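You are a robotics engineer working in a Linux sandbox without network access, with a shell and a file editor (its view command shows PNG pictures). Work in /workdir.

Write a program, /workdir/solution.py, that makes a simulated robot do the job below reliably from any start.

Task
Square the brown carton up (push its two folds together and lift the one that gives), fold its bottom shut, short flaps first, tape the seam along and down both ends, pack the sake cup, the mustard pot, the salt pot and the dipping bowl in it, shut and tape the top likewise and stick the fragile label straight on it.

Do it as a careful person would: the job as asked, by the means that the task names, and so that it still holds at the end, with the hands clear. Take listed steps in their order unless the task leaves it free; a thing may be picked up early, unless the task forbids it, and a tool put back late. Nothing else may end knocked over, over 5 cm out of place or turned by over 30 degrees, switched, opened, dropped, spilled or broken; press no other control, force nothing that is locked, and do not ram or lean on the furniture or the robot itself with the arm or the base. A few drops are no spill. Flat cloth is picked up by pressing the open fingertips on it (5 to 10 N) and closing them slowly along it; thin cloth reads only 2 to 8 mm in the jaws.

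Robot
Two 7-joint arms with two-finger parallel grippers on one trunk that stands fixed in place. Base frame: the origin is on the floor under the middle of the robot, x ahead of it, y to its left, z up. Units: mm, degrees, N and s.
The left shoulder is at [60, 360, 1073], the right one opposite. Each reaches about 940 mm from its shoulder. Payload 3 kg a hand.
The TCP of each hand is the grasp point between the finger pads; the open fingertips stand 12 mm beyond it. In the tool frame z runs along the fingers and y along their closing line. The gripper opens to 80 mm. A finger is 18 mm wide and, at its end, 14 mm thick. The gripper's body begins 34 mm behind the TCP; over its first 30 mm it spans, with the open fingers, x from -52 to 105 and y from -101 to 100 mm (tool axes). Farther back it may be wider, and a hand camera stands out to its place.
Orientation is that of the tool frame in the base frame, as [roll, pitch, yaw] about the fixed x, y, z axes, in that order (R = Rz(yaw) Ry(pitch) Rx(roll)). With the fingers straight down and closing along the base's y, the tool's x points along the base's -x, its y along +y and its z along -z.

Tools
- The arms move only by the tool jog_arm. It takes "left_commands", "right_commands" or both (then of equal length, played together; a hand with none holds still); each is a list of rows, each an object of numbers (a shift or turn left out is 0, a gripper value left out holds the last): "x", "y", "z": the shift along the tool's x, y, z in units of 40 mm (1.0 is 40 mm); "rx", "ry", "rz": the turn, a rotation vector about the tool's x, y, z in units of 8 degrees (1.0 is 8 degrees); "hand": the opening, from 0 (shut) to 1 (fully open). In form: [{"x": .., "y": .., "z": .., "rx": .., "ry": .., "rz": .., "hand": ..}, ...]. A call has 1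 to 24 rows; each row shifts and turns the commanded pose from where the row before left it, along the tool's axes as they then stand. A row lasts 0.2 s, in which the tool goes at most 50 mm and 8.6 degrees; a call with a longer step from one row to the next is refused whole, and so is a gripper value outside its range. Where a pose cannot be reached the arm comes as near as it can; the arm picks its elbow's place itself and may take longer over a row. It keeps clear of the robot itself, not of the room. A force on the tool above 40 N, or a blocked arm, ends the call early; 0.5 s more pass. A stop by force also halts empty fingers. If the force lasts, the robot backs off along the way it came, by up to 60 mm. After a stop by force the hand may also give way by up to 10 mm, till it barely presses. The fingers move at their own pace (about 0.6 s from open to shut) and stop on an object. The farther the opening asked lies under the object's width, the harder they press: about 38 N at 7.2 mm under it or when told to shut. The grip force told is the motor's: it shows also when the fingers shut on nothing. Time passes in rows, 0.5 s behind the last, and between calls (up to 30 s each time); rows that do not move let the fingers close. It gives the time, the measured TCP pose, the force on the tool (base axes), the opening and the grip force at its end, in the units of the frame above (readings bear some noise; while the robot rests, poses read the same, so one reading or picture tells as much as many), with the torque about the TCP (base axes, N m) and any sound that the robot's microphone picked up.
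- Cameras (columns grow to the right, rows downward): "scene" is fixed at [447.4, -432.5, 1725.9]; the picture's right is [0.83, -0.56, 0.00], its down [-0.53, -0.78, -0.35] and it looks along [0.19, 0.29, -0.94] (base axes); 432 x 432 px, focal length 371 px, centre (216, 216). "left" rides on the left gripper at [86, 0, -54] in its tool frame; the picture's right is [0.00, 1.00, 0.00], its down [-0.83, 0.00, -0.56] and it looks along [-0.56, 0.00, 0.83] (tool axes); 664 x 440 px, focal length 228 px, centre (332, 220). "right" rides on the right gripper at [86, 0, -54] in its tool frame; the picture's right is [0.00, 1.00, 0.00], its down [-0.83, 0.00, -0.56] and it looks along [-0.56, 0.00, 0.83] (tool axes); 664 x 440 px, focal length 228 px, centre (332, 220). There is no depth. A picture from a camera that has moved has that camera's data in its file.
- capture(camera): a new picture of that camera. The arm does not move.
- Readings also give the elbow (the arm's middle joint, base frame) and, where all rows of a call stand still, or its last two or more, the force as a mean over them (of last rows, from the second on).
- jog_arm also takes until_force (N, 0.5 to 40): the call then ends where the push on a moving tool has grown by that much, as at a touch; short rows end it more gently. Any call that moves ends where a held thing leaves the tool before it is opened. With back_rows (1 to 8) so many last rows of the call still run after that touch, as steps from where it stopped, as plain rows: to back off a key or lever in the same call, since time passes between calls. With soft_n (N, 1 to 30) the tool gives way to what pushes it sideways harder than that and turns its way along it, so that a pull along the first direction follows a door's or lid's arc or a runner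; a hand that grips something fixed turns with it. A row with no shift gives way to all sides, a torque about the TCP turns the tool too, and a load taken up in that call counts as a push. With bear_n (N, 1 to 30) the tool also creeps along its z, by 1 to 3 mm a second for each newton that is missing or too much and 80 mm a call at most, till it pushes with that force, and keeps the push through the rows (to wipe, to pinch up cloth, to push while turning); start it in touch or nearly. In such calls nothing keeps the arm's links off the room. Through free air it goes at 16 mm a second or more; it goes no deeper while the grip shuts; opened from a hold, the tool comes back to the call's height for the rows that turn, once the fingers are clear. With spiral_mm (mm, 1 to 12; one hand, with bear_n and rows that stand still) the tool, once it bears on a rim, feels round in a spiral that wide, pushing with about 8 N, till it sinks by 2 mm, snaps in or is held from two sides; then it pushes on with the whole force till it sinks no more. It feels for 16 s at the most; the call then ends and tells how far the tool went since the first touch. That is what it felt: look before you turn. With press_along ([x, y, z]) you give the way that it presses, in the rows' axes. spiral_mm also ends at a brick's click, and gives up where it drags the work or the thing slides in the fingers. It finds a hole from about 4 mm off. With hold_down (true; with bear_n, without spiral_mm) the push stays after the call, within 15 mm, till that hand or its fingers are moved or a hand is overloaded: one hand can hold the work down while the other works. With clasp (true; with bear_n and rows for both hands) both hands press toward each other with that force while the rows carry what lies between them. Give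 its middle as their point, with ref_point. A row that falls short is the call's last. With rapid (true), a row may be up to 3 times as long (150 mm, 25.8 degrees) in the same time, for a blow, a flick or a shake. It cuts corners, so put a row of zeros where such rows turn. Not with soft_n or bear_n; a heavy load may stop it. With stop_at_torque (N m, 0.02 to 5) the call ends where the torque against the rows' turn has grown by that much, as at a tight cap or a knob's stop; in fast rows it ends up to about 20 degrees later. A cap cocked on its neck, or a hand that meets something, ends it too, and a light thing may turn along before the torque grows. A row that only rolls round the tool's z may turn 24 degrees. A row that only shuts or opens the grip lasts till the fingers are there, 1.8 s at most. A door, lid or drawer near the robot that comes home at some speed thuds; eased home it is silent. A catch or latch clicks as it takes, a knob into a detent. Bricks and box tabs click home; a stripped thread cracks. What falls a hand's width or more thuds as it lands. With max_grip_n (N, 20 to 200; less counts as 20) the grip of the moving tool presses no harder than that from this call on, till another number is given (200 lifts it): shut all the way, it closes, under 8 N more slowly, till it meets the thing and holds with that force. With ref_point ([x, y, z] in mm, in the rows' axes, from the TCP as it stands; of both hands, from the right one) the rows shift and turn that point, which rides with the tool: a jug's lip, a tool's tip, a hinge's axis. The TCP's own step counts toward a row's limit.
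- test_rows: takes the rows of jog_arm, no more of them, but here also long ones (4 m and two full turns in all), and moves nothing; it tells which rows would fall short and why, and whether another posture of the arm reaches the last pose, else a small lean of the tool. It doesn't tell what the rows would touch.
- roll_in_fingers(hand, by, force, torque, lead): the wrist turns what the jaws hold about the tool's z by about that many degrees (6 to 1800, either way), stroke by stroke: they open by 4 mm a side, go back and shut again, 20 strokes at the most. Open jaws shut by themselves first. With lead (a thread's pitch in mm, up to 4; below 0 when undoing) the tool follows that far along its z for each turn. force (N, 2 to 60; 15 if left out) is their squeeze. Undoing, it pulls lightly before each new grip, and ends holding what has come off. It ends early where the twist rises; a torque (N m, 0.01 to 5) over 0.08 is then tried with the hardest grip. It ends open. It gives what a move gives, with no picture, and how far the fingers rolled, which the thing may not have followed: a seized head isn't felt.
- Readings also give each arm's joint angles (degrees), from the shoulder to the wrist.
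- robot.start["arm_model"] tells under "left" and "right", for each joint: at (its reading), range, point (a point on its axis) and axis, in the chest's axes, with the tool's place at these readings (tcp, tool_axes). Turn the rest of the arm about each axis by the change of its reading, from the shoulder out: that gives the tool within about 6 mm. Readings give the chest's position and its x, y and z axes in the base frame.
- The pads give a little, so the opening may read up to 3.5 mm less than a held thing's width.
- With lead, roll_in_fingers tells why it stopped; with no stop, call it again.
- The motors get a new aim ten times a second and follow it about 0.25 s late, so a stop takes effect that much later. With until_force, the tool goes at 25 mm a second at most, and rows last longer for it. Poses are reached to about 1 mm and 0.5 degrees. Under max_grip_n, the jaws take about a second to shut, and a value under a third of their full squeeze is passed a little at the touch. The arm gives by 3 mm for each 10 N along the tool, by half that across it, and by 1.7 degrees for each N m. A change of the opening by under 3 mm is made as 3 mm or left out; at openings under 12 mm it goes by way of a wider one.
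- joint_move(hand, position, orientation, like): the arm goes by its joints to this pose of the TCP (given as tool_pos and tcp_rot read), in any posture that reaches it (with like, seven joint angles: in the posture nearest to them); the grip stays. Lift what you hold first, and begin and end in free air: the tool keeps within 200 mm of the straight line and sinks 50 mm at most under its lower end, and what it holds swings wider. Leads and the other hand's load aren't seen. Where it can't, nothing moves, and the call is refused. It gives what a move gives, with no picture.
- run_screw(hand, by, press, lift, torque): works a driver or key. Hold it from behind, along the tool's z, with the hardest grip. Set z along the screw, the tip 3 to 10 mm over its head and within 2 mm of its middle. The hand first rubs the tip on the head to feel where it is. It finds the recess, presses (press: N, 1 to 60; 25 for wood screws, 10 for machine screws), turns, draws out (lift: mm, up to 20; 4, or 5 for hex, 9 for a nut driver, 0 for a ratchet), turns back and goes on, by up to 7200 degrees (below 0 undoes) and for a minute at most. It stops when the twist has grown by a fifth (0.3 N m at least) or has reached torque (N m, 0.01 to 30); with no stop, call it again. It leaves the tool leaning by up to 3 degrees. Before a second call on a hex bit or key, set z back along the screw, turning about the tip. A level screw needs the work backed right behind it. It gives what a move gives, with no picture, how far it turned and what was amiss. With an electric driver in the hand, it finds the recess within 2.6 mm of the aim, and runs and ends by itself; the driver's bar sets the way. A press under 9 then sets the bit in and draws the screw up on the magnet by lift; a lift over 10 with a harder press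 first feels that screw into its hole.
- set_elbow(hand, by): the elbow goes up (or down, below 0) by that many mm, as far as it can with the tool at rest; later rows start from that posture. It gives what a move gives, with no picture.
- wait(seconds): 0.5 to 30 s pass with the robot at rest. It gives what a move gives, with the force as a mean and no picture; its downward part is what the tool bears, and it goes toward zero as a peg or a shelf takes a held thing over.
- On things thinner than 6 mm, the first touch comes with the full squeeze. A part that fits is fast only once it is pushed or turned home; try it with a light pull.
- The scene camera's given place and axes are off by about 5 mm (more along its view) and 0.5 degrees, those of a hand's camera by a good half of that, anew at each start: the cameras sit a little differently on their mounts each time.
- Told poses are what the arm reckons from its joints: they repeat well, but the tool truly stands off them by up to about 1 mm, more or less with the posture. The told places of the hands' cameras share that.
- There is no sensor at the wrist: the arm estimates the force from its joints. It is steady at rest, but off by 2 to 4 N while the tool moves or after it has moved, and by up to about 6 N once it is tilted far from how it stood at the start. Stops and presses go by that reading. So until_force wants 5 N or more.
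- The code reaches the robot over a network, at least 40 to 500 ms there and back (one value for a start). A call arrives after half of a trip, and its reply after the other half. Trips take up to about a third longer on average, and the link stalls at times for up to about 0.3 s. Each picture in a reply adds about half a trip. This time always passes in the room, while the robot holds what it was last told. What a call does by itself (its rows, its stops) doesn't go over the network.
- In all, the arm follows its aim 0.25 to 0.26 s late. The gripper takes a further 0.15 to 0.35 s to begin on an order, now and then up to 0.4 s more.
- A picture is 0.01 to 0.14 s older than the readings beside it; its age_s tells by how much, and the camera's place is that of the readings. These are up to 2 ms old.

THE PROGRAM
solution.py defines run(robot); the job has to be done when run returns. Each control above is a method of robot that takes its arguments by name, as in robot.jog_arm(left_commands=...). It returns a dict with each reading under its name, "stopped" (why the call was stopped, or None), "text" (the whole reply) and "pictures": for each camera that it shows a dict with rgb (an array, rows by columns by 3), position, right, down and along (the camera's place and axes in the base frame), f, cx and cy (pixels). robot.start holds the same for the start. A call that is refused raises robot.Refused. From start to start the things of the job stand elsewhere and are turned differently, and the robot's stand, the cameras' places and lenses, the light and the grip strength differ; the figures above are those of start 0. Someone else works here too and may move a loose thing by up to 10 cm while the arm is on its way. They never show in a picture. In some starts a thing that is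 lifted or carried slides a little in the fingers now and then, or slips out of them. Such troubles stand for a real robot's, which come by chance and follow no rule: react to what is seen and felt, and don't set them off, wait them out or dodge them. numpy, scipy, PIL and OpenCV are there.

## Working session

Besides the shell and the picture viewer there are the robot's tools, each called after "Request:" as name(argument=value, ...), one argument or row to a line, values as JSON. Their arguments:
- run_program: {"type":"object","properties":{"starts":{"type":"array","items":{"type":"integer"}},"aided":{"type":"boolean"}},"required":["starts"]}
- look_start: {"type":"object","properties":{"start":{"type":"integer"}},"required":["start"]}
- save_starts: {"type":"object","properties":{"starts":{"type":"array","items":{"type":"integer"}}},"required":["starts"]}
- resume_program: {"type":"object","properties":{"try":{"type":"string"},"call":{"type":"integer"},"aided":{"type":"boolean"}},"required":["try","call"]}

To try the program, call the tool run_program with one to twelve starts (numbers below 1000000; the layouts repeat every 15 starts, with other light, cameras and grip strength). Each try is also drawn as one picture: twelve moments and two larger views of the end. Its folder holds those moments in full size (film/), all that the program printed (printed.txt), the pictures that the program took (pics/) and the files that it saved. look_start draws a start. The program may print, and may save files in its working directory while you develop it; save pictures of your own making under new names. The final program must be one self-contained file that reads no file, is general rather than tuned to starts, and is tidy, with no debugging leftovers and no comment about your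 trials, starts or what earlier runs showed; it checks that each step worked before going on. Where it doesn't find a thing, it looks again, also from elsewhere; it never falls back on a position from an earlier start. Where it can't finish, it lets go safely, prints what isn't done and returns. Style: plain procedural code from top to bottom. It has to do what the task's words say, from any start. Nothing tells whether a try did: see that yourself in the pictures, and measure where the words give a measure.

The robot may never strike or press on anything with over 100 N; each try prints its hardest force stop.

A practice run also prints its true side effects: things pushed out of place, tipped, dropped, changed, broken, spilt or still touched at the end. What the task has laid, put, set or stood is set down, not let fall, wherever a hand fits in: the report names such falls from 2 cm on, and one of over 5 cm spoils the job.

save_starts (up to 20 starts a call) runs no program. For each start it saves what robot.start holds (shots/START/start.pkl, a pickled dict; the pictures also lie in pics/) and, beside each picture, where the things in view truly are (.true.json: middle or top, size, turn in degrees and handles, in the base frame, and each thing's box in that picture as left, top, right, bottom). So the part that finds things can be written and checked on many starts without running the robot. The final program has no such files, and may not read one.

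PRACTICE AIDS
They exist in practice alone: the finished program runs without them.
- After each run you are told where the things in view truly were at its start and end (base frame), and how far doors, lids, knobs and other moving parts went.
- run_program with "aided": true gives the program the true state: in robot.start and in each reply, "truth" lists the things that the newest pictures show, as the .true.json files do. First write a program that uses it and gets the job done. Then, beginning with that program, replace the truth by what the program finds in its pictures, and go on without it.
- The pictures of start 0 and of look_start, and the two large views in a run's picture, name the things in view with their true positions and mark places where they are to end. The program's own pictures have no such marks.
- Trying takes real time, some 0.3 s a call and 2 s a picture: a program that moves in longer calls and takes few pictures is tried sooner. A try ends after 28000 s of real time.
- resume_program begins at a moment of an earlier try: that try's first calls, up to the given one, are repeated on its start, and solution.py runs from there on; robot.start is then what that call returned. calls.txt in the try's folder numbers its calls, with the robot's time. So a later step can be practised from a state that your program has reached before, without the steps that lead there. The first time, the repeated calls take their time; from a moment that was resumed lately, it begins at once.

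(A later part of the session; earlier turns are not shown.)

```bash
cd /workdir; ls; ls dev src; wc -l src/*; cat dev/lg; cat dev/build
```

```text
__pycache__
dev
pics
runs
shots
solution.py
src
start0
v
dev:
build
col.py
e1.py
e10.py
e11.py
e12.py
e13.py
e14.py
e15.py
e16.py
e17.py
e18.py
e19.py
e2.py
e20.py
e3.py
e4.py
e5.py
e6.py
e7.py
e8.py
e9.py
ed.py
harness.py
jq
k2.py
kin.py
last
lay.pkl
lay.py
lg
lib0.py
mk
mont.py
ob.py
off.py
ot.py
plan.py
s1.py
t.py
tail0.py
truth.pkl
vis.py
watch
x1.py
x2.py

src:
a_head.py
b_move.py
c_camera.py
d_fit.py
e_find.py
f_survey.py
g_pots.py
h_box.py
i_tape.py
j_pack.py
k_label.py
y_run.py
   40 src/a_head.py
  171 src/b_move.py
   78 src/c_camera.py
   71 src/d_fit.py
  103 src/e_find.py
   52 src/f_survey.py
  222 src/g_pots.py
  242 src/h_box.py
  149 src/i_tape.py
   60 src/j_pack.py
   61 src/k_label.py
   35 src/y_run.py
 1284 total
#!/usr/bin/env python3
# lg run [from-pattern] [to-pattern]: compact log, only changed truth
import sys,glob,re,os
a=sys.argv[1:]+[None]*2; d=sorted(glob.glob(f'/workdir/runs/{a[0]}' if '_' in a[0] else f'/workdir/runs/{a[0]}*'))[-1]; on=a[1] is None; last={}; n=0
for l in open(d+'/log.txt'):
    l=l.rstrip(); on=on or bool(re.search(a[1],l))
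    l=re.sub(r'stopped in row (\d+) \(.*as was asked; the commanded pose now lies on the row.s \w*',r'TOUCH\1',l); l=re.sub(r'; the commanded pose is now the \w+ ?o?n?e?|\(the readings are from after the stop\)|approached as far as the arm can: ','',l)
    o=[];ch=False
    for t in l.split():
        m=re.match(r'(C\[|\w\w=)',t)
        if m:
            if last.get(m[1])==t: continue
            last[m[1]]=t; ch=True
        elif re.match(r'[a-z]{3,4}\[',t): ch=True
        o.append(t)
    l=' '.join(o)
    if not on: continue
    if not ch and (' cap ' in l or re.search(r'stand_aside|locate_box:|search_pots:',l)) and 'stop' not in l and 'reach' not in l: continue
    if os.environ.get('C') and not ch and re.match(r'\d',l) and not re.search('stop|reach|heard|TOUCH',l): continue
    print(l[:int(os.environ.get('W',150))]); n+=1
    if n>=int(os.environ.get('N',70)) or (a[2] and re.search(a[2],l)): break
#!/usr/bin/env python3
"""build [from=RUN:stage[:first]] [last=stage] [only=a,b] [add=file]"""
import sys,glob,base64,pickle,py_compile
o=dict(a.split('=') for a in sys.argv[1:]); s=''.join(open(f).read() for f in sorted(glob.glob('/workdir/src/[a-y]_*.py')))
saved=first=None
if 'from' in o:
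    r,st,*f=o['from'].split(':'); d=glob.glob(f'/workdir/runs/{r}*' if '_' not in r else f'/workdir/runs/{r}')[0]; b=open(f'{d}/at_{st}.pkl','rb').read(); saved=base64.b64encode(b).decode(); first=f[0] if f else st
    print('resume',d.split('/')[-1],'call',pickle.loads(b)['n'])
if 'add' in o: s+=open('/workdir/dev/'+o['add']).read()
watch=[w for w in open('/workdir/dev/watch').read().split() if f'def {w}(' in s]
s+=f"\nSAVED={saved!r}\nFIRST={first!r}\nLAST={o.get('last')!r}\nONLY={o['only'].split(',') if 'only' in o else None!r}\nWATCH={watch!r}\n"+open('/workdir/dev/harness.py').read()
open('/workdir/solution.py','w').write(s); py_compile.compile('/workdir/solution.py',doraise=True); print('built',s.count('\n'))
```

```bash
cd /workdir; cat src/a_head* src/b_move*
```

```text
"""Square up a flat carton, tape its bottom, pack four pots, tape its top and label it.

Units are mm, degrees and N, in the robot's base frame. A pose is (TCP position, tool axes as columns,
opening or None). The carton's own axes are u (along the seam), w (across it) and z (up from the table).
"""
import itertools
from contextlib import suppress

import cv2
import numpy as np
from scipy.optimize import least_squares
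from scipy.spatial.transform import Rotation

X, Y, Z = np.eye(3)
HANDS = ("left", "right")
LOWEST_HEADING = {"left": -60, "right": 55}   # each wrist turns through one circle from here
ARM = 717        # from the shoulder to the wrist, at the most
FREE_PACE = 35   # mm a row, in free air only

HALF_LENGTH, HALF_WIDTH, BOARD, FLAP = 105, 75, 3.5, 75
WALL, SKIRT = 98.5, 74     # upside down, the carton stands that much higher on its open top flaps
HEIGHT = WALL + 2 * BOARD
WORK_SPOT = (672, -180)    # both hands reach all round the carton here
ACROSS, ALONG = -90, -20   # the seam's heading for short flaps and packing, and for long flaps and tape

POTS = {   # height, radius of the mouth, how red and how yellow the rim is
    "dipping bowl": (35, 18, (0.35, 0.11)),
    "salt pot": (39, 17, (0.12, 0.18)),
    "sake cup": (41, 18.5, (-0.12, -0.24)),
    "mustard pot": (43, 13.5, (0.23, 0.55)),
}
POT_RADIUS, POT_GRIP = 27.5, 30      # with the TCP that high, the fingertips hold a pot's card sleeve
FEEDER, LABEL_ASIDE = 75, 36        # the label's height on its feeder, and its place beside the seam
ROLL_RADIUS, ROLL_HEIGHT, ROLLS_APART = 59, 75, 1090   # the paper rolls at both ends of the bench
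GUN_GRIP = -36   # along the tape gun; held farther from its heavy head, it sags in the fingers
ANY, CARD, DARK, WHITE, RED = (0, 0, 0), (3, 8, 4), (-3, 0, 0), (2, 0, 0), (0, 4, -2)   # contrasts, see outline

state = {}


# ---------------------------------------------------------------- geometry

def vec(*values):
    return np.array(values, float)


def unit(v):
    return v / np.linalg.norm(v)


def cos(angle):
    return np.cos(np.radians(angle))


def sin(angle):
    return np.sin(np.radians(angle))


def turn(axis, angle):
    return Rotation.from_rotvec(unit(axis) * np.radians(angle)).as_matrix()


def toward(heading):
    return vec(cos(heading), sin(heading), 0)


def heading_of(v):
    return np.degrees(np.arctan2(v[1], v[0]))


def on_table(place, height=0):
    return vec(place[0], place[1], state["table"] + height)


def local(place, u, w, z):
    """The point (u, w, z) of a thing that stands at place = (x, y, heading)."""
    return on_table(place, z) + toward(place[2]) * u + toward(place[2] + 90) * w


def axes(z, y):
    """Tool axes with the fingers along z and closing along y."""
    x = unit(np.cross(y, z))
    return np.column_stack([x, np.cross(unit(z), x), unit(z)])


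def tilted(heading, tilt=0):
    """Tool axes with the camera toward heading and the fingers swung that way by tilt from straight down."""
    return axes(toward(heading) * sin(tilt) - Z * cos(tilt), toward(heading - 90))


def tips_at(point, R, opening=None, edge=0):
    """The pose that has the fingertips (or their edge, at that tool x) at point."""
    return point - R @ vec(edge, 0, 12), R, opening


def eye_at(point, R):
    return point - R @ vec(86, 0, -54), R, 80


def shifted(pose, shift, opening=None):
    return pose[0] + shift, pose[1], pose[2] if opening is None else opening


# ---------------------------------------------------------------- motion

class Slip(RuntimeError):
    """What the named hand held has left its fingers."""


def call(name, **arguments):
    reply = getattr(state["robot"], name)(**arguments)
    if "left_tool_pos" in reply:
        state["reading"] = reply
    state["heard"] += " ".join(line for line in reply["text"].splitlines() if "heard" in line)
    return reply


def require(condition, problem):
    if not condition:
        raise RuntimeError(problem)


def measured(hand):
    reading = state["reading"]
    R = Rotation.from_euler("xyz", reading[hand + "_tcp_rot"], degrees=True).as_matrix()
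    return vec(*reading[hand + "_tool_pos"]), R, None


def aim(hand):
    return state["aim"][hand]


def width(hand):
    return state["reading"][hand + "_width"]


def force(hand):
    return vec(*state["reading"][hand + "_force"])


def swing_and_heading(hand, R):
    """Split tool axes into a swing from straight down (a rotation vector) and the camera's heading."""
    across = np.cross(-Z, R[:, 2])
    swing = across * np.arccos(np.clip(-R[2, 2], -1, 1)) / max(np.linalg.norm(across), 1e-9)
    heading = heading_of(Rotation.from_rotvec(-swing).apply(R[:, 0]))
    return swing, (heading - LOWEST_HEADING[hand]) % 360 + LOWEST_HEADING[hand]


def between(hand, a, b, part):
    """The pose that part of the way from a to b, turning the way round that the wrist allows."""
    (swing_a, heading_a), (swing_b, heading_b) = swing_and_heading(hand, a[1]), swing_and_heading(hand, b[1])
    swing = Rotation.from_rotvec(swing_a + (swing_b - swing_a) * part).as_matrix()
    return a[0] + (b[0] - a[0]) * part, swing @ tilted(heading_a + (heading_b - heading_a) * part), b[2]


def rows_needed(hand, a, b, mm, deg):
    way = [between(hand, a, b, part)[1] for part in np.linspace(0, 1, 7)]
    angle = 6 * max(np.degrees(Rotation.from_matrix(p.T @ q).magnitude()) for p, q in zip(way, way[1:]))
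    return max(1, int(np.ceil(max(np.linalg.norm(b[0] - a[0]) / mm, angle / deg))))


def row(a, b):
    step = [*a[1].T @ (b[0] - a[0]) / 40, *Rotation.from_matrix(a[1].T @ b[1]).as_rotvec(degrees=True) / 8]
    command = dict(zip(("x", "y", "z", "rx", "ry", "rz"), map(float, step)))
    if b[2] is not None:
        command["hand"] = float(np.clip(b[2] / 80, 0, 1))
    return command


def move(left=None, right=None, mm=FREE_PACE, deg=7.5, **options):
    """Take one or both hands through their poses in step, at mm and deg a row. True if a touch ended it.

    Rows are relative, so the robot's aim is reckoned along; readings taken in free air put the reckoning right."""
    goals = {hand: way if isinstance(way, list) else [way]
             for hand, way in zip(HANDS, (left, right)) if way is not None}
    path = {hand: [aim(hand)] for hand in goals}
    for index in range(max(map(len, goals.values()))):
        legs = {hand: (path[hand][-1], way[min(index, len(way) - 1)]) for hand, way in goals.items()}
        count = max(rows_needed(hand, *leg, mm, deg) for hand, leg in legs.items())
        for hand, leg in legs.items():
            path[hand] += [between(hand, *leg, (k + 1) / count) for k in range(count)]
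    for first in range(0, max(map(len, path.values())) - 1, 24):
        piece = {hand: way[first:first + 25] for hand, way in path.items()}
        commands = {hand + "_commands": [row(a, b) for a, b in zip(way, way[1:])] for hand, way in piece.items()}
        reply = call("jog_arm", **commands, **options)
        if reply["stopped"] or "out of reach" in reply["text"]:
            state["aim"].update({hand: measured(hand) for hand in piece})
            if "left the tool" in str(reply["stopped"]):
                raise Slip(next(hand for hand in piece if hand + " hand" in reply["stopped"]))
            require("as was asked" in str(reply["stopped"]), reply["stopped"] or "a pose is out of reach")
            return True
        state["aim"].update({hand: (*way[-1][:2], None) for hand, way in piece.items()})
    if mm == FREE_PACE:
        state["aim"].update({hand: measured(hand) for hand in goals})
    return False


def move_one(hand, way, **options):
    return move(**{hand: way}, **options)


def shut(hand, newtons):
    """Shut the fingers and tell how thick the thing between them is."""
    move_one(hand, shifted(aim(hand), 0, 0), mm=1, max_grip_n=newtons)
    return width(hand)


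def let_go(hand, opening):
    move_one(hand, shifted(aim(hand), 0, opening), mm=1)
```

```bash
cd /workdir; cat src/c_camera* src/f_survey* src/g_pots*
```

```text
# ---------------------------------------------------------------- cameras

def seated(picture, mount):
    """A camera's place and axes (right, down, along as columns), corrected by how it sits on its mount."""
    R = np.column_stack([picture["right"], picture["down"], picture["along"]])
    return picture["position"] + R @ mount[:3], R @ Rotation.from_rotvec(mount[3:], degrees=True).as_matrix()


def project(view, points):
    seen = (points - view["eye"]) @ view["axes"]
    depth = np.maximum(seen[..., 2:], 1e-3)
    return seen[..., :2] / depth * view["f"] + (view["cx"] - 0.5, view["cy"] - 0.5)


def sight_lines(view, pixels):
    """Unit vectors through pixels, in the camera's own axes."""
    lines = np.column_stack([(pixels - (view["cx"] - 0.5, view["cy"] - 0.5)) / view["f"], np.ones(len(pixels))])
    return lines / np.linalg.norm(lines, axis=1, keepdims=True)


def hide(view, corners):
    """Mark what lies behind a convex body as not seen."""
    outline = cv2.convexHull(np.clip(project(view, corners), -5000, 5000).astype(np.int32))
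    cv2.fillConvexPoly(view["clear"], outline, 0)


def make_view(hand, picture):
    view = dict(picture, hand=hand, clear=np.ones(picture["rgb"].shape[:2], np.uint8))
    view["eye"], view["axes"] = seated(picture, state["mount"].get(hand, np.zeros(6)))
    (tcp, R, _), gap, spare = measured(hand), width(hand) / 2, 2 if hand in state["mount"] else 9
    for side in (-1, 1):
        finger = [(x * (half + spare), side * (gap + y), z) for x in (-1, 1)
                  for half, thick, z in ((9, 15, 12 + spare), (12, 30, -40)) for y in (-spare, thick + spare)]
        hide(view, tcp + vec(*finger) @ R.T)
    hide(view, tcp + vec(*itertools.product((-30, 20), (-104, 104), (-34 + spare, -60))) @ R.T)
    return view


def look(hand):
    return make_view(hand, call("capture", camera=hand)["pictures"][hand])


def calibrate(views):
    """Find how both hand cameras sit on their mounts from features that several pictures share."""
    sift, pairs = cv2.SIFT_create(1500, contrastThreshold=0.008), []
    features = [sift.detectAndCompute(cv2.cvtColor(view["rgb"], cv2.COLOR_RGB2GRAY), view["clear"]) for view in views]
    for i, j in itertools.combinations(range(len(views)), 2):
        matches = [best for best, second in cv2.BFMatcher().knnMatch(features[i][1], features[j][1], k=2)
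                   if best.distance < 0.8 * second.distance]
        if matches:
            pairs.append((i, sight_lines(views[i], vec(*[features[i][0][m.queryIdx].pt for m in matches]) - 0.25),
                          j, sight_lines(views[j], vec(*[features[j][0][m.trainIdx].pt for m in matches]) - 0.25)))

    def crossings(mounts):
        """For each match, by how many pixels the sight lines miss each other, and at what height."""
        cameras = [seated(view, mounts.reshape(2, 6)[HANDS.index(view["hand"])]) for view in views]
        misses, heights = [], []
        for i, a, j, b in pairs:
            a, b, base = a @ cameras[i][1].T, b @ cameras[j][1].T, cameras[j][0] - cameras[i][0]
            normal = np.cross(a, b)
            size = np.linalg.norm(normal, axis=1) + 1e-9
            far_a, far_b = ((np.cross(base, line) * normal).sum(1) / size ** 2 for line in (b, a))
            misses.append(normal @ base / size / np.clip(np.hypot(far_a, far_b), 300, 2000) * views[i]["f"])
            heights.append(cameras[i][0][2] + far_a * a[:, 2])
        return np.concatenate(misses), np.concatenate(heights)

    mounts, spread = np.zeros(12), np.tile([3, 3, 5, 0.3, 0.3, 0.3], 2)
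    for slack in (4, 1.2, 0.4):
        good = abs(crossings(mounts)[0]) < 4 * slack
        mounts = least_squares(lambda m: np.r_[crossings(m)[0][good], 0.3 * m / spread], mounts,
                               loss="cauchy", f_scale=slack, x_scale=spread).x
    require(good.sum() > 150, "the hand cameras' pictures share too little to calibrate them")
    state["mount"] = dict(zip(HANDS, mounts.reshape(2, 6)))
    for view in views:
        view["eye"], view["axes"] = seated(view, state["mount"][view["hand"]])
    return crossings(mounts)[1][good]


def survey():
    """Look at the bench from several sides, calibrate the hand cameras and find the things of the job."""
    views = [make_view(hand, state["reading"]["pictures"][hand]) for hand in HANDS]
    stations = [((600, 180, 1100, 180, 12), (600, -350, 1100, 180, 12)),
                ((640, 90, 1040, 90, 10), (640, -260, 1040, 120, 10)),
                ((780, 160, 1060, 0, 30), (780, -380, 1060, 360, 30)),
                ((700, 250, 1010, 150, 30), (720, -480, 1010, 240, 30))]
    for offset in (vec(0, 0, 0), vec(-50, -60, 60)):
        for pair in stations:
            move(*[eye_at(station[:3] + offset, tilted(*station[3:])) for station in pair])
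            views += [look(hand) for hand in HANDS]
        heights = calibrate(views)
        heights = heights[(heights > 550) & (heights < 900)]
        commonest = max(heights, key=lambda z: (abs(heights - z) < 3).sum())
        state["table"] = np.percentile(heights[abs(heights - commonest) < 16], 25)
        flat = find_flat(views[3::2], (740, -220, -90), (120, 300, 40), 12)
        if flat is None:
            continue
        state["table"] += flat[3]
        state["box"] = flat[:3]
        state["gun"] = find_gun(views[3::2], (820, -540, 5), (170, 250, 55))
        state["label"] = find_label(views[2::2], (860, 180, 0), (110, 250, 45))
        state["pots"] = {name: find_pot(views[2:], name, (750, 100), (220, 400)) for name in POTS}
        if all(place is not None for place in (state["gun"], state["label"], *state["pots"].values())):
            leftmost = max(state["label"][1] + 35, *(place[1] for place in state["pots"].values()))
            state["rolls"], state["gun home"] = find_rolls(views, leftmost, state["gun"][1] - 50), state["gun"]
            return
    raise RuntimeError("not all things of the job can be seen")


def station(hand, place):
    """A pose high beside the carton, from which the hand's camera sees it."""
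    heading = 120 if hand == "left" else 240
    return eye_at(on_table(place, 380) + toward(heading) * 280, tilted(heading, -8))


def locate_box(base, short, long):
    """Look at the standing carton with both hands and note where it is."""
    for offset, spans in (((0, 0, 0), (16, 16, 7)), ((-40, 0, 0), (110, 110, 20))):
        move(*[station(hand, state["box"] + offset) for hand in HANDS])
        views = [look(hand) for hand in HANDS]
        place, score = find_box(views, state["box"], spans, (base, short, long))
        if score > 0.45:
            state["box"] = place
            return place
    raise RuntimeError("the carton doesn't stand as it should")


def on_box(u, w, z):
    return local(state["box"], u, w, z)


# ---------------------------------------------------------------- room for the hand

def shoulder(hand):
    start = state["robot"].start
    return vec(*start["arm_model"][hand]["point"][0]) + start["chest position"]


def wrist(hand, pose):
    """Where the forearm ends, and the way from the tool's axis to there."""
    heel, along = pose[0] - pose[1][:, 2] * 207, pose[1][:, 2]
    back = unit(np.cross(np.cross(along, shoulder(hand) - heel), along))
    return heel + back * 88, back


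def reach_to_spare(hand, pose):
    """The mm left till the arm is stretched, or the degrees left till the wrist is wound up, whichever is less."""
    arm = wrist(hand, pose)[0] - shoulder(hand)
    wound = swing_and_heading(hand, pose[1])[1] - heading_of(arm) - (135 if hand == "left" else 225)
    return min(ARM - np.linalg.norm(arm), 155 - abs(wound))


def drawn_in(hand, pose):
    """The pose, moved toward the robot if the arm doesn't reach it."""
    while np.linalg.norm(arm := wrist(hand, pose)[0] - shoulder(hand)) > ARM - 2:
        pose = shifted(pose, -3 * toward(heading_of(arm)))
    return pose


def hand_balls(hand, pose):
    """Balls (x, y, z, radius) that fill the fingers, the gripper, its camera, the wrist and the forearm."""
    gap = pose[2] / 2
    balls = [(0, side * (gap + y), z, r) for side in (-1, 1) for y, z, r in ((7, 4, 10), (12, -18, 13))]
    balls += [(0, y, -54, 21) for y in range(-84, 85, 21)] + [(0, y, -80, 30) for y in (-75, 75)]
    balls += [(43 * cos(a), 43 * sin(a), -55, 11) for a in range(0, 360, 45)]
    balls += [(x, y, -59, 19) for x in (72, 98) for y in (-10, 10)] + [(0, 0, z, 52) for z in (-105, -155, -205)]
    balls = vec(*balls)
    balls[:, :3] = pose[0] + balls[:, :3] @ pose[1].T
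    centre, back = wrist(hand, pose)
    bracket = np.cross(pose[1][:, 2], back) * (-75 if hand == "left" else 75)
    forearm = unit(shoulder(hand) - centre)
    return np.vstack([balls, *[(*centre + shift, 55) for shift in (0, bracket, bracket + forearm * 80, forearm * 180)]])


def solid(place, half_u=0, half_w=0, top=0, rounded=0, bulge=0):
    """An obstacle: an upright rectangle, widened sideways by rounded and to all sides by bulge."""
    return place, half_u, half_w, top, rounded, bulge


def gap_to(balls, solids):
    """For each ball, the room between it and the nearest solid."""
    gaps = np.full(len(balls), np.inf)
    for place, half_u, half_w, top, rounded, bulge in solids:
        u, w, z = ((balls[:, :3] - on_table(place)) @ np.column_stack([toward(place[2]), toward(place[2] + 90), Z])).T
        aside = np.maximum(np.hypot(np.maximum(abs(u) - half_u, 0), np.maximum(abs(w) - half_w, 0)) - rounded, 0)
        gaps = np.minimum(gaps, np.hypot(aside, np.maximum(z - top, 0)) - bulge - balls[:, 3])
    return gaps


def fixtures():
    """The table, the feeder, its label and the paper rolls."""
    feeder = (*local(state["label"], 26, 0, 0)[:2], state["label"][2])
    return [solid(feeder, 999, 999, -8), solid(feeder, 60, 60, 75), solid(state["label"], 58, 39, 76),
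            *[solid((800, y, 0), 400, 0, ROLL_HEIGHT, bulge=ROLL_RADIUS) for y in state["rolls"]]]


def other_pots(name):
    return [solid(place, top=POTS[other][0], rounded=POT_RADIUS) for other, place in state["pots"].items() if other != name]


def open_box(place):
    return [solid(place, HALF_LENGTH + 38, HALF_WIDTH + 4, 170), solid(place, HALF_LENGTH + 4, HALF_WIDTH + 54, 162)]


def pack_spot():
    """Where the carton is packed: as far from the pots as the tape gun and the left arm's reach allow."""
    return vec(676, np.clip(state["gun"][1] + 215, -260, -175), ACROSS)


# ---------------------------------------------------------------- handling pots

def pot_pose(place, heading, tilt, short, height, opening=70):
    """A hold of the pot at place, with the TCP at that height and that much short of the pot's axis."""
    return on_table(place, height) - toward(heading) * short * np.sign(tilt), tilted(heading, tilt), opening


def lifted(pose, height, opening=None):
    """The pose that much higher, and a little to the side that the wrist is on."""
    way = 2 * Z - pose[1][:, 2]
    return shifted(pose, way / way[2] * min(height, 70) + Z * max(height - 70, 0), opening)


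def best_hold(place, solids, hands=HANDS, tilts=(0, 15, 30, 45, 52), shorts=(0,), height=POT_GRIP, step=15):
    """The roomiest way to hold a pot at a place, as (room, hand, heading, tilt, short, height)."""
    holds = []
    for hand, part, tilt, short in itertools.product(hands, range(15, 360, step), tilts, shorts):
        heading = LOWEST_HEADING[hand] // 15 * 15 + part
        pose = pot_pose(place, heading, tilt, short, height)
        room = reach_to_spare(hand, pose)
        room = min(room, gap_to(hand_balls(hand, pose), solids).min()) if room > 0 else -99
        ease = min(room, 22) + min(room, 5) - 0.06 * abs(tilt) - 0.01 * abs(heading - 180) - 0.8 * short
        holds.append((ease, room, hand, heading, tilt, short, height))
    return max(holds)[1:]


def travel(hand, pose, height):
    """Go up, across at that height over the table, and down to the pose."""
    up, over = (shifted(end, Z * max(state["table"] + height - end[0][2], 0)) for end in (aim(hand), pose))
    count = (rows_needed(hand, up, over, FREE_PACE, 7.5) + 2) // 3
    move_one(hand, [drawn_in(hand, between(hand, up, over, k / count) if k else up) for k in range(count + 1)] + [pose])


def stand_aside(hand):
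    pose = on_table((480, 430 if hand == "left" else -450), 330), tilted(180), 80
    if np.linalg.norm(aim(hand)[0] - pose[0]) > 5:
        travel(hand, pose, 260)


def search_pots():
    """Look for the loose pots again and note where they stand."""
    stand_aside("right")
    views = []
    for x, y, heading in ((600, 60, 150), (640, state["rolls"][0] - 130, 180), (780, 60, 0)):
        travel("left", eye_at(on_table((x, y), 380), tilted(heading, 25)), 260)
        views.append(look("left"))
    for name in state["pots"]:
        place = find_pot(views, name, (750, 100), (230, 420))
        require(place is not None, f"the {name} doesn't stand anywhere in sight")
        state["pots"][name] = place


def leave_pot(hand):
    let_go(hand, 70)
    move_one(hand, lifted(aim(hand), 60), mm=12)


def pick_pot(name, hold):
    """Take a pot and lift it a little. False if it isn't where it was noted; then its new place is noted."""
    _, hand, *grip = hold
    stand_aside(HANDS[hand == "left"])
    noted = state["pots"][name]
    travel(hand, lifted(pot_pose(noted, *grip), 60, 80), 240)
    place = find_pot([look(hand)], name, noted, (120, 120))
    if place is not None:
        state["pots"][name] = place
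        if np.linalg.norm(place - noted) > 7:
            return False
        pose = pot_pose(place, *grip)
        move_one(hand, [lifted(pose, 40), pose], mm=8, until_force=12)
        if np.linalg.norm(aim(hand)[0] - pose[0]) < 4 and 30 < shut(hand, 25) < 58:
            move_one(hand, lifted(aim(hand), 60), mm=12)
            return True
    leave_pot(hand)
    search_pots()
    return False


def free_spot(name, hold, keep_out, solids):
    """A free spot near the packing place where this hold can set the pot down, and the pose for that."""
    _, hand, _, tilt, short, height = hold
    front = min(640, *(place[0] for place in state["pots"].values()))
    spots = vec(*[(x, y, state["table"] + 30, POT_RADIUS) for x in np.arange(front, 860, 12) for y in np.arange(-60, state["rolls"][0], 12)])
    room = np.minimum(gap_to(spots, fixtures()[1:] + other_pots(name)), gap_to(spots - (0, 0, 30, 0), keep_out) + 20)
    wish = np.minimum(room, 50) - 0.12 * np.linalg.norm(spots[:, :2] - (640, pack_spot()[1] + 290), axis=1)
    spots = [spots[k] for k in np.argsort(-wish) if room[k] > 20]
    for spot in spots[:150]:
        room, _, *grip = best_hold(spot, solids, (hand,), (tilt,), (short,), height)
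        if room > 6 and best_hold(spot, fixtures() + other_pots(name) + open_box(pack_spot()), tilts=(0, 30, 45))[0] > 6:
            return vec(*spot[:2], 0), pot_pose(spot, *grip, None)
    return None, None


def shift_pot(names, keep_out, boxes):
    """Carry the first of these pots that a hand has room for to a free spot. Where it is tight, pinch it by its rim."""
    for tight, name in itertools.product((False, True), names):
        solids = fixtures() + other_pots(name) + boxes
        way = dict(tilts=(-30, -22, -14, -6, 2), shorts=(0, 6), height=POTS[name][0] + 5, step=5) if tight else dict(shorts=(0, 8))
        for hold in sorted((best_hold(state["pots"][name], solids, (hand,), **way) for hand in HANDS), reverse=True):
            spot, pose = free_spot(name, hold, keep_out, solids) if hold[0] > (-3 if tight else 3) else (None, None)
            if spot is None:
                continue
            if pick_pot(name, hold):
                travel(hold[1], lifted(pose, 60), 240 if boxes else 150)
                move_one(hold[1], lifted(pose, 18), mm=12)
                move_one(hold[1], lifted(pose, -1), mm=3, until_force=7)
                leave_pot(hold[1])
                state["pots"][name] = spot
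            return True
    return False


def free_pots(names, keep_out, boxes):
    """Shift one of these pots, or else a neighbour that hems it in."""
    def distance(other):
        return min(np.linalg.norm(state["pots"][other] - state["pots"][name]) for name in names)

    neighbours = [[other] for other in sorted(state["pots"], key=distance) if other not in names]
    require(any(shift_pot(group, keep_out, boxes) for group in [names] + neighbours), f"no hand can get at the {names[0]}")


def recover_pot(slip):
    leave_pot(slip.args[0])
    search_pots()


def clear_pots(keep_out):
    """Move those pots that stand where the carton needs room, or that it would shut off."""
    def in_the_way(name):
        place = state["pots"][name]
        return (gap_to(vec((*on_table(place), POT_RADIUS)), keep_out)[0] < 0
                or best_hold(place, fixtures() + open_box(pack_spot()))[0] < 4)

    for _ in range(14):
        names = [name for name in POTS if in_the_way(name)]
        if not names:
            return
        try:
            free_pots(names, keep_out, [])
        except Slip as slip:
            recover_pot(slip)
    raise RuntimeError("the pots could not be moved out of the carton's way")
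```

```bash
cd /workdir; cat src/h_box* src/i_tape*
```

```text
# ---------------------------------------------------------------- squaring the carton up

def within_reach(flat):
    """Where the flat carton has to lie for the left hand to reach its left fold."""
    way = (shoulder("left") - local(flat, -195, 0, 0)) * (1, 1, 0)
    return flat + unit(way) * max(np.linalg.norm(way) - 755, 0)


def lying_spot():
    return vec(660, np.clip(state["gun"][1] + 225, -240, -165), -25)


def carton_way():
    """The parts of the table that the carton and the fingers pass over till it stands."""
    flat, near, lying = state["box"], within_reach(state["box"]), lying_spot()
    parts = np.linspace(0, 1, 6)
    return ([solid(flat + (near - flat) * part, 181, 127, rounded=8) for part in parts]
            + [solid(near + (lying - near) * part, 80, 127, rounded=12) for part in parts]
            + [solid(near, 222, 100, rounded=6), solid(lying, 112, 127, rounded=12), solid((*WORK_SPOT, 0), rounded=150)])


def locate_flat():
    for shift in (-70, -130):
        travel("right", eye_at(on_table(state["box"], 330) + X * shift, tilted(180, 20)), 200)
        flat = find_flat([look("right")], state["box"], (110, 110, 20), 0)
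        if flat is not None:
            moved = np.linalg.norm(flat[:3] - state["box"])
            state["box"] = flat[:3]
            return moved
    raise RuntimeError("the flat carton can't be seen")


def make_room():
    """Clear the pots out of the carton's way and draw it within reach of both hands."""
    for _ in range(5):
        clear_pots(carton_way())
        stand_aside("left")
        if locate_flat() > 10:
            continue
        flat, near = state["box"], within_reach(state["box"])
        if np.linalg.norm(near - flat) < 12:
            return
        press = tips_at(local(flat, 0, 0, 5), tilted(flat[2] - 90), 80)
        travel("right", shifted(press, Z * 20), 100)
        move(right=[press, shifted(press, near - flat), shifted(press, near - flat + Z * 20)], mm=8)
        state["box"] = near
    raise RuntimeError("the flat carton could not be brought within reach")


def at_folds(place, front, side, squeeze=1, left_tilt=0, right_tilt=0):
    """Both hands' poses against the two folds, while the lower walls rise at these angles from their shared edge."""
    u, edge = toward(place[2]), local(place, 0, 0, BOARD)
    inward = u * cos((side - front) / 2) + Z * sin((side - front) / 2)
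    corner = BOARD * sin((front + side) / 2)
    left = edge + (Z * sin(front) - u * cos(front)) * 2 * HALF_LENGTH + inward * (0.75 * squeeze - corner)
    right = edge + (Z * sin(side) + u * cos(side)) * 2 * HALF_WIDTH - inward * (0.25 * squeeze - corner)
    left_axes, right_axes = tilted(place[2] + 180, -left_tilt), tilted(place[2], -right_tilt)
    return (left - left_axes @ vec(-9, 0, 9), left_axes, 50), (right - right_axes @ vec(-9, 0, 4), right_axes, 50)


def move_both(pairs, **options):
    return move(*map(list, zip(*pairs)), **options)


def feel_table(hand):
    """Touch the table under the upright fingers and tell its height."""
    require(move_one(hand, shifted(aim(hand), -Z * 14), mm=1, until_force=6), "the fingers don't feel the table")
    height = measured(hand)[0][2] - 12
    move_one(hand, shifted(aim(hand), Z * 3))
    return height


def square_up():
    """Push the folds together, lift the left one, overbend the creases so that they stay, and lay the tube down."""
    flat, lying = state["box"], lying_spot()
    edge, middle, end = (vec(*local(place, u, 0, 0)[:2], place[2]) for place, u in ((flat, 30), (lying, 30), (lying, 105)))
    for hand, pose in zip(HANDS[::-1], at_folds(edge + toward(edge[2]) * 5, 0, 2, -26)[::-1]):
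        travel(hand, shifted(pose, Z * 30), 200)
    move(*[shifted(aim(hand), -Z * 24) for hand in HANDS], mm=8)
    heights = [feel_table(hand) for hand in HANDS]
    require(max(abs(height - state["table"]) for height in heights) < 5, "a hand came down on the carton")
    state["table"] = np.mean(heights)
    move(*at_folds(edge, 0, 2, -20), mm=10)
    move(*at_folds(edge, 0, 2, 26), mm=4)
    rising = [(5, 2, 26), (12, 2, 24), (18, 4, 16), (22, 12, 6), (27, 22, 3), (35, 35, 2, 15, 5), (45, 45, 1, 25, 10)]
    move_both([at_folds(edge, *shape) for shape in rising], mm=9, deg=4)
    move_both([at_folds(edge + (middle - edge) * k / 6, 45, 45, 1, 25, 10) for k in range(1, 7)], mm=9, deg=4)
    move_both([at_folds(middle, *shape) for shape in ((52, 52, 1, 28, 15), (58, 58, 1, 30, 18), (67, 67, 1, 30, 20))], mm=9, deg=4)
    call("wait", seconds=30)
    lowering = [(0, 56, 56, 28, 15), (0.1, 46, 56, 28, 10), (0.3, 35, 66, 30, 5), (0.5, 25, 75, 30, 0), (0.75, 14, 85, 30, 0), (1, 6, 91, 30, 0)]
    for part, front, side, *tilts in lowering:
        move(*at_folds(middle + (end - middle) * part, front, side, 1, *tilts), mm=9, deg=4)
    u = toward(lying[2])
    move(shifted(aim("left"), -u * 20), shifted(aim("right"), u * 25), mm=2)
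    move([shifted(aim("left"), -u * 40 + Z * 10), shifted(aim("left"), -u * 50 + Z * 230)], shifted(aim("right"), u * 20 + Z * 80), mm=20)
    state["box"] = lying


def stand_up():
    """Take the lying tube by its upper near flap and stand it on its top flaps, bottom up."""
    move(*[station(hand, state["box"] + (40, 0, 0)) for hand in HANDS])
    roof = outline(rectangle(-106, 106, -127, 127, 157), 12, (4, 4, 2))
    place, score = fit([look(hand) for hand in HANDS], roof, state["box"], (70, 50, 8, 10), 5)
    require(score > 0.4, "the carton hasn't stayed square")
    u, w = toward(place[2]), toward(place[2] + 90)
    level, R = 155.25 + place[3], axes(w, Z)
    grip = local(place, 40, -97.5, level)
    stand_aside("left")
    move(right=[(grip - w * 60 + Z * 120, tilted(place[2] - 90, -10), 60), tips_at(grip - w * 50, R)])
    move(right=tips_at(grip, R), mm=15)
    require(2 < shut("right", 30) < 6, "the fingers missed the carton's flap")
    state["box"] = vec(*WORK_SPOT, ACROSS)
    way = []
    for part in np.linspace(0, 1, 13):
        point = on_table(grip + (on_box(40, 76.75, 0) - grip) * part, 223 * sin(90 * part) + level * cos(90 * part) + 5)
        way.append(tips_at(point, turn(Z, (ACROSS - place[2]) * part) @ turn(u, -90 * part) @ R))
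    move(right=way, mm=15, deg=5)
    move(right=shifted(way[-1], -Z * 7), mm=2)
    let_go("right", 40)
    move(right=shifted(aim("right"), Z * 60), mm=15)


# ---------------------------------------------------------------- flaps

def turn_box(shape, side, goal):
    """Slide the carton to a place by the flap on one side (given as a heading from the seam)."""
    base, short, long = shape
    depth, hinge, splay = (HALF_WIDTH, WALL + BOARD, -long / 2) if side else (HALF_LENGTH, WALL, -short / 2)

    def pinch(place, out=47, opening=None):
        n = toward(place[2] + side)
        flap = n * sin(splay) + Z * cos(splay)
        point = on_table(place, base + hinge) + n * (depth + BOARD / 2) + flap * out
        return tips_at(point, axes(-flap, n if side else -n), opening)

    for _ in range(4):
        start = locate_box(*shape)
        if (abs(start - goal) < (15, 15, 7)).all():
            return
        stand_aside("left")
        move(right=pinch(start, 110, 80))
        move(right=pinch(start), mm=12)
        if 2 < shut("right", 30) < 6:
            with suppress(Slip):
                move(right=[shifted(pinch(start + (goal - start) * part), Z) for part in np.linspace(0, 1, 8)], mm=15, deg=5)
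            done = min(np.linspace(0, 1, 21), key=lambda part: np.linalg.norm(pinch(start + (goal - start) * part)[0] - aim("right")[0]))
            state["box"] = start + (goal - start) * done
        let_go("right", 80)
        move(right=pinch(state["box"], 110), mm=15)
    raise RuntimeError("the carton could not be turned")


def fold_short_flaps(base, start, end):
    """Plough both short flaps in with one finger each, and hold them far past level, since they spring back."""
    def plough(angle, away=0, up=0):
        radius, stand_off = np.interp(angle, (0, 50), (50, 36)), BOARD + 14 * max(cos(angle + 25), 0)
        poses = []
        for side in (-1, 1):
            R = turn(toward(state["box"][2] + 90), 25 * side) @ tilted(state["box"][2] - 90)
            pad = on_box(side * (HALF_LENGTH - radius * sin(angle) + stand_off * cos(angle) + away), 0,
                         base + WALL + radius * cos(angle) + stand_off * sin(angle) + up)
            poses.append(tips_at(pad - R[:, 1] * side * 40, R, 80))
        return poses

    move_both([plough(start, 25, 80), plough(start, 25)])
    move_both([plough(angle) for angle in np.linspace(start, end, 14)], mm=6)
    call("wait", seconds=25)
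    move_both([plough(130), plough(110), plough(85), plough(60), plough(40, 0, 100)], mm=12)


def long_plough(base, side, angle, away=0, up=0):
    radius, stand_off = np.interp(angle, (0, 90), (56, 50)), BOARD + 9 * abs(sin(angle - 52))
    point = on_box(0, side * (HALF_WIDTH - radius * sin(angle) + stand_off * cos(angle) + away),
                   base + WALL + BOARD + radius * cos(angle) + stand_off * sin(angle) + up)
    return tips_at(point, tilted(state["box"][2] + 90 * side, -38), 70)


def fold_long_flaps(base, start, hands):
    """Plough the long flaps on these hands' sides shut, and hold them there."""
    sides = {hand: 1 if hand == "left" else -1 for hand in hands}
    move(**{hand: [long_plough(base, side, start, 50, 80), long_plough(base, side, start, 35)] for hand, side in sides.items()})
    move(**{hand: [long_plough(base, side, angle) for angle in np.linspace(start, 96, 10)] for hand, side in sides.items()}, mm=6, deg=4)


def fold_long_flaps_over_pots():
    """Over the pots the short flaps can't be overbent. They would jam the first long flap unless they are held down."""
    press = tips_at(on_box(0, 55, WALL - 5), tilted(state["box"][2] + 90), 72)
    move([shifted(press, Z * 110), shifted(press, Z * 40)], long_plough(0, -1, -45, 50, 80))
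    move(left=press, mm=6)
    fold_long_flaps(0, -45, ["right"])
    move(left=shifted(press, Z * 90), mm=15)
    fold_long_flaps(0, -60, ["left"])


def hold_seam(base):
    """The left hand takes over both long flaps, astride the seam at its near end."""
    def astride(angle):
        point = on_box(-60, 62 - 62 * sin(angle) + BOARD * cos(angle), base + WALL + BOARD + 62 * cos(angle) + BOARD * sin(angle))
        return tips_at(point, tilted(state["box"][2] + 130, -38), 20, edge=9)

    call("wait", seconds=15)
    move(left=[long_plough(base, 1, 70), long_plough(base, 1, 40), astride(35)], mm=10, deg=4)
    move(left=[astride(angle) for angle in (55, 70, 80, 90, 95)], mm=6, deg=4)
    move(right=[long_plough(base, -1, 96, 40, 30), long_plough(base, -1, 96, 160, 90)], mm=20)


def splay_flaps(heading, depth, hinge, angle):
    """Bend two opposite top flaps outward; heading points to the left hand's one."""
    def push(bend, up=0):
        radius, stand_off = np.interp(bend, (0, 90), (54, 50)), 9 * abs(cos(bend - 15))
        middle = on_table(state["box"], hinge + radius * cos(bend) + stand_off * sin(bend) + up)
        return [tips_at(middle + toward(way) * (depth + radius * sin(bend) - stand_off * cos(bend)), tilted(way, -15), 64)
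                for way in (heading, heading + 180)]

    move_both([push(40, 110), push(-8, 45)])
    move_both([push(bend) for bend in np.linspace(-8, angle, 7)], mm=7)
    move_both([push(angle * 0.7), push(angle * 0.4), push(12), push(12, 60), push(40, 110)], mm=12)


def turn_over():
    """Clasp the carton by its long walls and roll it end over end in two quarter turns, setting it down between."""
    w = toward(state["box"][2] + 90)

    def clasp(u, z, roll, dip, gap):
        poses, rolled = [], turn(w, roll)
        for side in (1, -1):
            R = tilted(state["box"][2] + 90 * side, dip - 90)
            poses.append(tips_at(on_box(u, side * (HALF_WIDTH + BOARD + gap + 9 * abs(sin(dip))), z), rolled @ R, 60))
        return poses

    move_both([clasp(-45, 250, 0, 50, 50), clasp(-45, 150, 0, 12, 20)])
    move(*clasp(-45, 150, 0, 12, -4), mm=5)
    move_both([clasp(-45, 200, 0, 0, -4), clasp(-30, 235, 20, 0, -4), clasp(0, 235, 70, 0, -4),
               clasp(15, 200, 90, 0, -4), clasp(15, 165, 90, 0, -4)], mm=10, deg=5)
    move(*clasp(15, 152, 90, 0, -4), mm=3)
    move_both([clasp(15, 152, 90, 0, 15), clasp(-45, 152, 90, 0, 15)], mm=10)
    move(*clasp(-45, 152, 90, 0, -4), mm=5)
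    move_both([clasp(-45, 180, 90, 0, -4), clasp(-30, 195, 110, 0, -4), clasp(0, 195, 150, 0, -4),
               clasp(20, 165, 180, 0, -4), clasp(20, 125, 180, -13, -4), clasp(20, 102, 180, -14, -4)], mm=10, deg=5)
    move(*clasp(20, 88, 180, -14, -4), mm=3)
    move_both([clasp(20, 90, 180, -14, 12), clasp(10, 150, 180, -25, 45), clasp(-10, 280, 180, -25, 80)], mm=15)
    state["box"] = state["box"] - toward(state["box"][2]) * 25
# ---------------------------------------------------------------- tape

def gun_grip(place, lift=0, opening=None):
    return local(place, GUN_GRIP, -17, 29 + lift), tilted(place[2] + 180), opening


def grippable(place, spare):
    """The nearest place at which the hand gets at the gun's handle with that much to spare."""
    while gap_to(hand_balls("right", gun_grip(place, 0, 56)), fixtures()[-1:]).min() < spare - 3:
        place = place + Y * 2
    while np.linalg.norm(wrist("right", gun_grip(place))[0] - shoulder("right")) > ARM - spare:
        place = place - X * 2
    return place


def locate_gun():
    for shift in (-130, -190):
        travel("right", eye_at(on_table(np.minimum(state["gun"], (820, 0, 0)), 300) + X * shift, tilted(180, 8)), 240)
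        place = find_gun([look("right")], state["gun"], (110, 110, 40))
        if place is not None:
            if np.linalg.norm((place - state["gun"])[:2]) > 35:   # someone else has given it a new place
                state["gun home"] = place
            state["gun"] = place
            return place
    raise RuntimeError("the tape gun can't be seen")


def drag(press, shift):
    """Press the right fingertips on a thing and slide it over the table."""
    travel("right", shifted(press, Z * 12), 160)
    if move(right=shifted(press, -Z * 10), mm=2, until_force=8):
        move(right=shifted(aim("right"), shift * (1, 1, 0)), mm=6)
    move(right=shifted(aim("right"), Z * 40), mm=10)


def drag_gun(goal):
    drag(tips_at(local(state["gun"], 36, 9.5, 57), tilted(160, -30), 40, edge=9), goal - state["gun"])
    state["gun"] = goal


def take_gun():
    """Grip the gun's handle and lift it. Gives the place to put it back in."""
    rest = None
    for _ in range(8):
        place = locate_gun()
        if (grippable(place, 3) != place).any():
            drag_gun(grippable(place, 12))
            continue
        rest = place if rest is None else rest
        travel("right", gun_grip(place, 45, 56), 160)
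        if not move(right=gun_grip(place), mm=8, until_force=12) and 19 < shut("right", 200) < 25:
            with suppress(Slip):
                move(right=[gun_grip(place, 60), gun_grip(rest, 150)], mm=10)
                return rest
        let_go("right", 56)
    raise RuntimeError("the tape gun could not be picked up")


def lay_gun(place):
    move(right=gun_grip(place, 12), mm=20)
    move(right=gun_grip(place, -6), mm=2, until_force=7)
    let_go("right", 56)
    move(right=gun_grip(place, 150), mm=20)
    state["gun"] = place


def return_gun():
    for _ in range(3):
        if np.linalg.norm((locate_gun() - state["gun home"])[:2]) < 30:
            return
        drag_gun(state["gun home"] + (state["gun"] - state["gun home"]) * 0.15)
    raise RuntimeError("the tape gun isn't back in its place")


def gun_at(u, z, lean, w=0):
    """The pose that has the gun's roller at (u, w, z) of the carton, its handle leaning toward the robot."""
    along = toward(state["box"][2])
    nose, back = along * sin(lean) - Z * cos(lean), along * cos(lean) + Z * sin(lean)
    return on_box(u, w, z) - nose * (143 - GUN_GRIP) + back * 33, axes(np.cross(back, nose), back), None


def begin_strip(top):
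    """Roll the tape up the far end and to the middle of the seam. Gives the roller's height, or None if the tape broke."""
    end = HALF_LENGTH + BOARD
    move(right=[gun_at(150, top + 30, 5), gun_at(135, top - 45, 5)], mm=25, deg=6)
    state["heard"], weight = "", force("right")[2]
    move(right=gun_at(end + 6, top - 45, 5), mm=2)
    move(right=gun_at(end + 7, top, 5), mm=5)
    move(right=[gun_at(end + 7 * cos(a), top + 7 * sin(a), 5 + a / 9) for a in (30, 60, 90)] + [gun_at(end - 10, top + 7, 15)], mm=3)
    level = top + 7 + np.clip((force("right")[2] - weight - 13) / 5, -2, 2)
    move(right=[gun_at(end - 10, level, 15), gun_at(0, level, 15)], mm=6)
    if "rip" in state["heard"] and "snap" not in state["heard"]:
        return level
    move(right=gun_at(0, top + 40, 5), mm=10)
    return None


def end_strip(top, level):
    """Roll the tape on and down the near end, and tip the gun till its blade cuts."""
    end = HALF_LENGTH + BOARD
    move(right=[gun_at(u, level - 1, lean) for u, lean in ((-40, 30), (-80, 45), (-end, 55))], mm=10, deg=3)
    move(right=[gun_at(-end - 6.5 * sin(a), top + 6.5 * cos(a), 55 + 21 * a / 90) for a in (30, 60, 90)], mm=6)
    move(right=[gun_at(-end - 7, top - depth, 76) for depth in (10, 52)], mm=4)
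    move(right=[gun_at(-end - 7, top - 52, lean) for lean in range(70, 39, -5)], mm=6)
    move(right=[gun_at(-160, top - 52, 37), gun_at(-160, top + 40, 20)], mm=10)


def taped(top):
    """Look at the carton from both ends: does the tape run along the seam and down both of them?"""
    move(*[eye_at(on_box(230 * side, 0, top + 140), tilted(state["box"][2] + 90 - 90 * side)) for side in (-1, 1)])
    views, end = [look(hand) for hand in HANDS], HALF_LENGTH + BOARD
    move(*[station(hand, state["box"]) for hand in HANDS])

    def orange(view, u, z):
        shade = sample(view, vec(*[on_box(u, w, z) for w in (-10, 0, 10, -50, -40, 40, 50)]), 1.5)
        return np.median(shade[:3, 1:3].sum(1)) - np.median(shade[3:, 1:3].sum(1)) > 0.12

    return (all(orange(views[0], u, top) or orange(views[1], u, top) for u in range(-90, 91, 30))
            and all(orange(view, side * end, top - depth) for view, side in zip(views, (-1, 1)) for depth in (15, 35)))


def tape_seam(base):
    """While the left hand holds the carton, tape it from its far end to its near end, and lay the gun down."""
    top = base + HEIGHT
    for attempt in range(3):
        leftward = toward(state["box"][2] + 90)
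        beside = tips_at(on_box(0, 58, top - 7), tilted(state["box"][2] + 90, -30), 70, edge=9)
        if attempt:
            move(left=shifted(beside, Z * 40))
            move(left=beside, mm=5)
        rest = take_gun()
        halfway = between("right", gun_grip(rest, 250), gun_at(60, top + 40, 5, -170), 0.5)
        move(right=[halfway, gun_at(150, top + 30, 5, -150)], mm=25, deg=6)
        level = begin_strip(top) or begin_strip(top)
        if level:
            move(left=shifted(aim("left"), Z * 15), mm=5)
            move(left=[shifted(aim("left"), Z * 50 + leftward * 80), shifted(beside, Z * 30)], mm=15)
            move(left=beside, mm=5)
            end_strip(top, level)
        move(right=[gun_at(-40, top + 40, 5, -170), halfway, gun_grip(rest, 150)], mm=25, deg=6)
        lay_gun(rest)
        move(left=shifted(aim("left"), Z * 80 + leftward * 40), mm=20)
        require(level, "the tape doesn't take on the carton")
        locate_box(base, 90, 90)
        if taped(top):
            return
    raise RuntimeError("the tape doesn't cover the seam and both ends")
```

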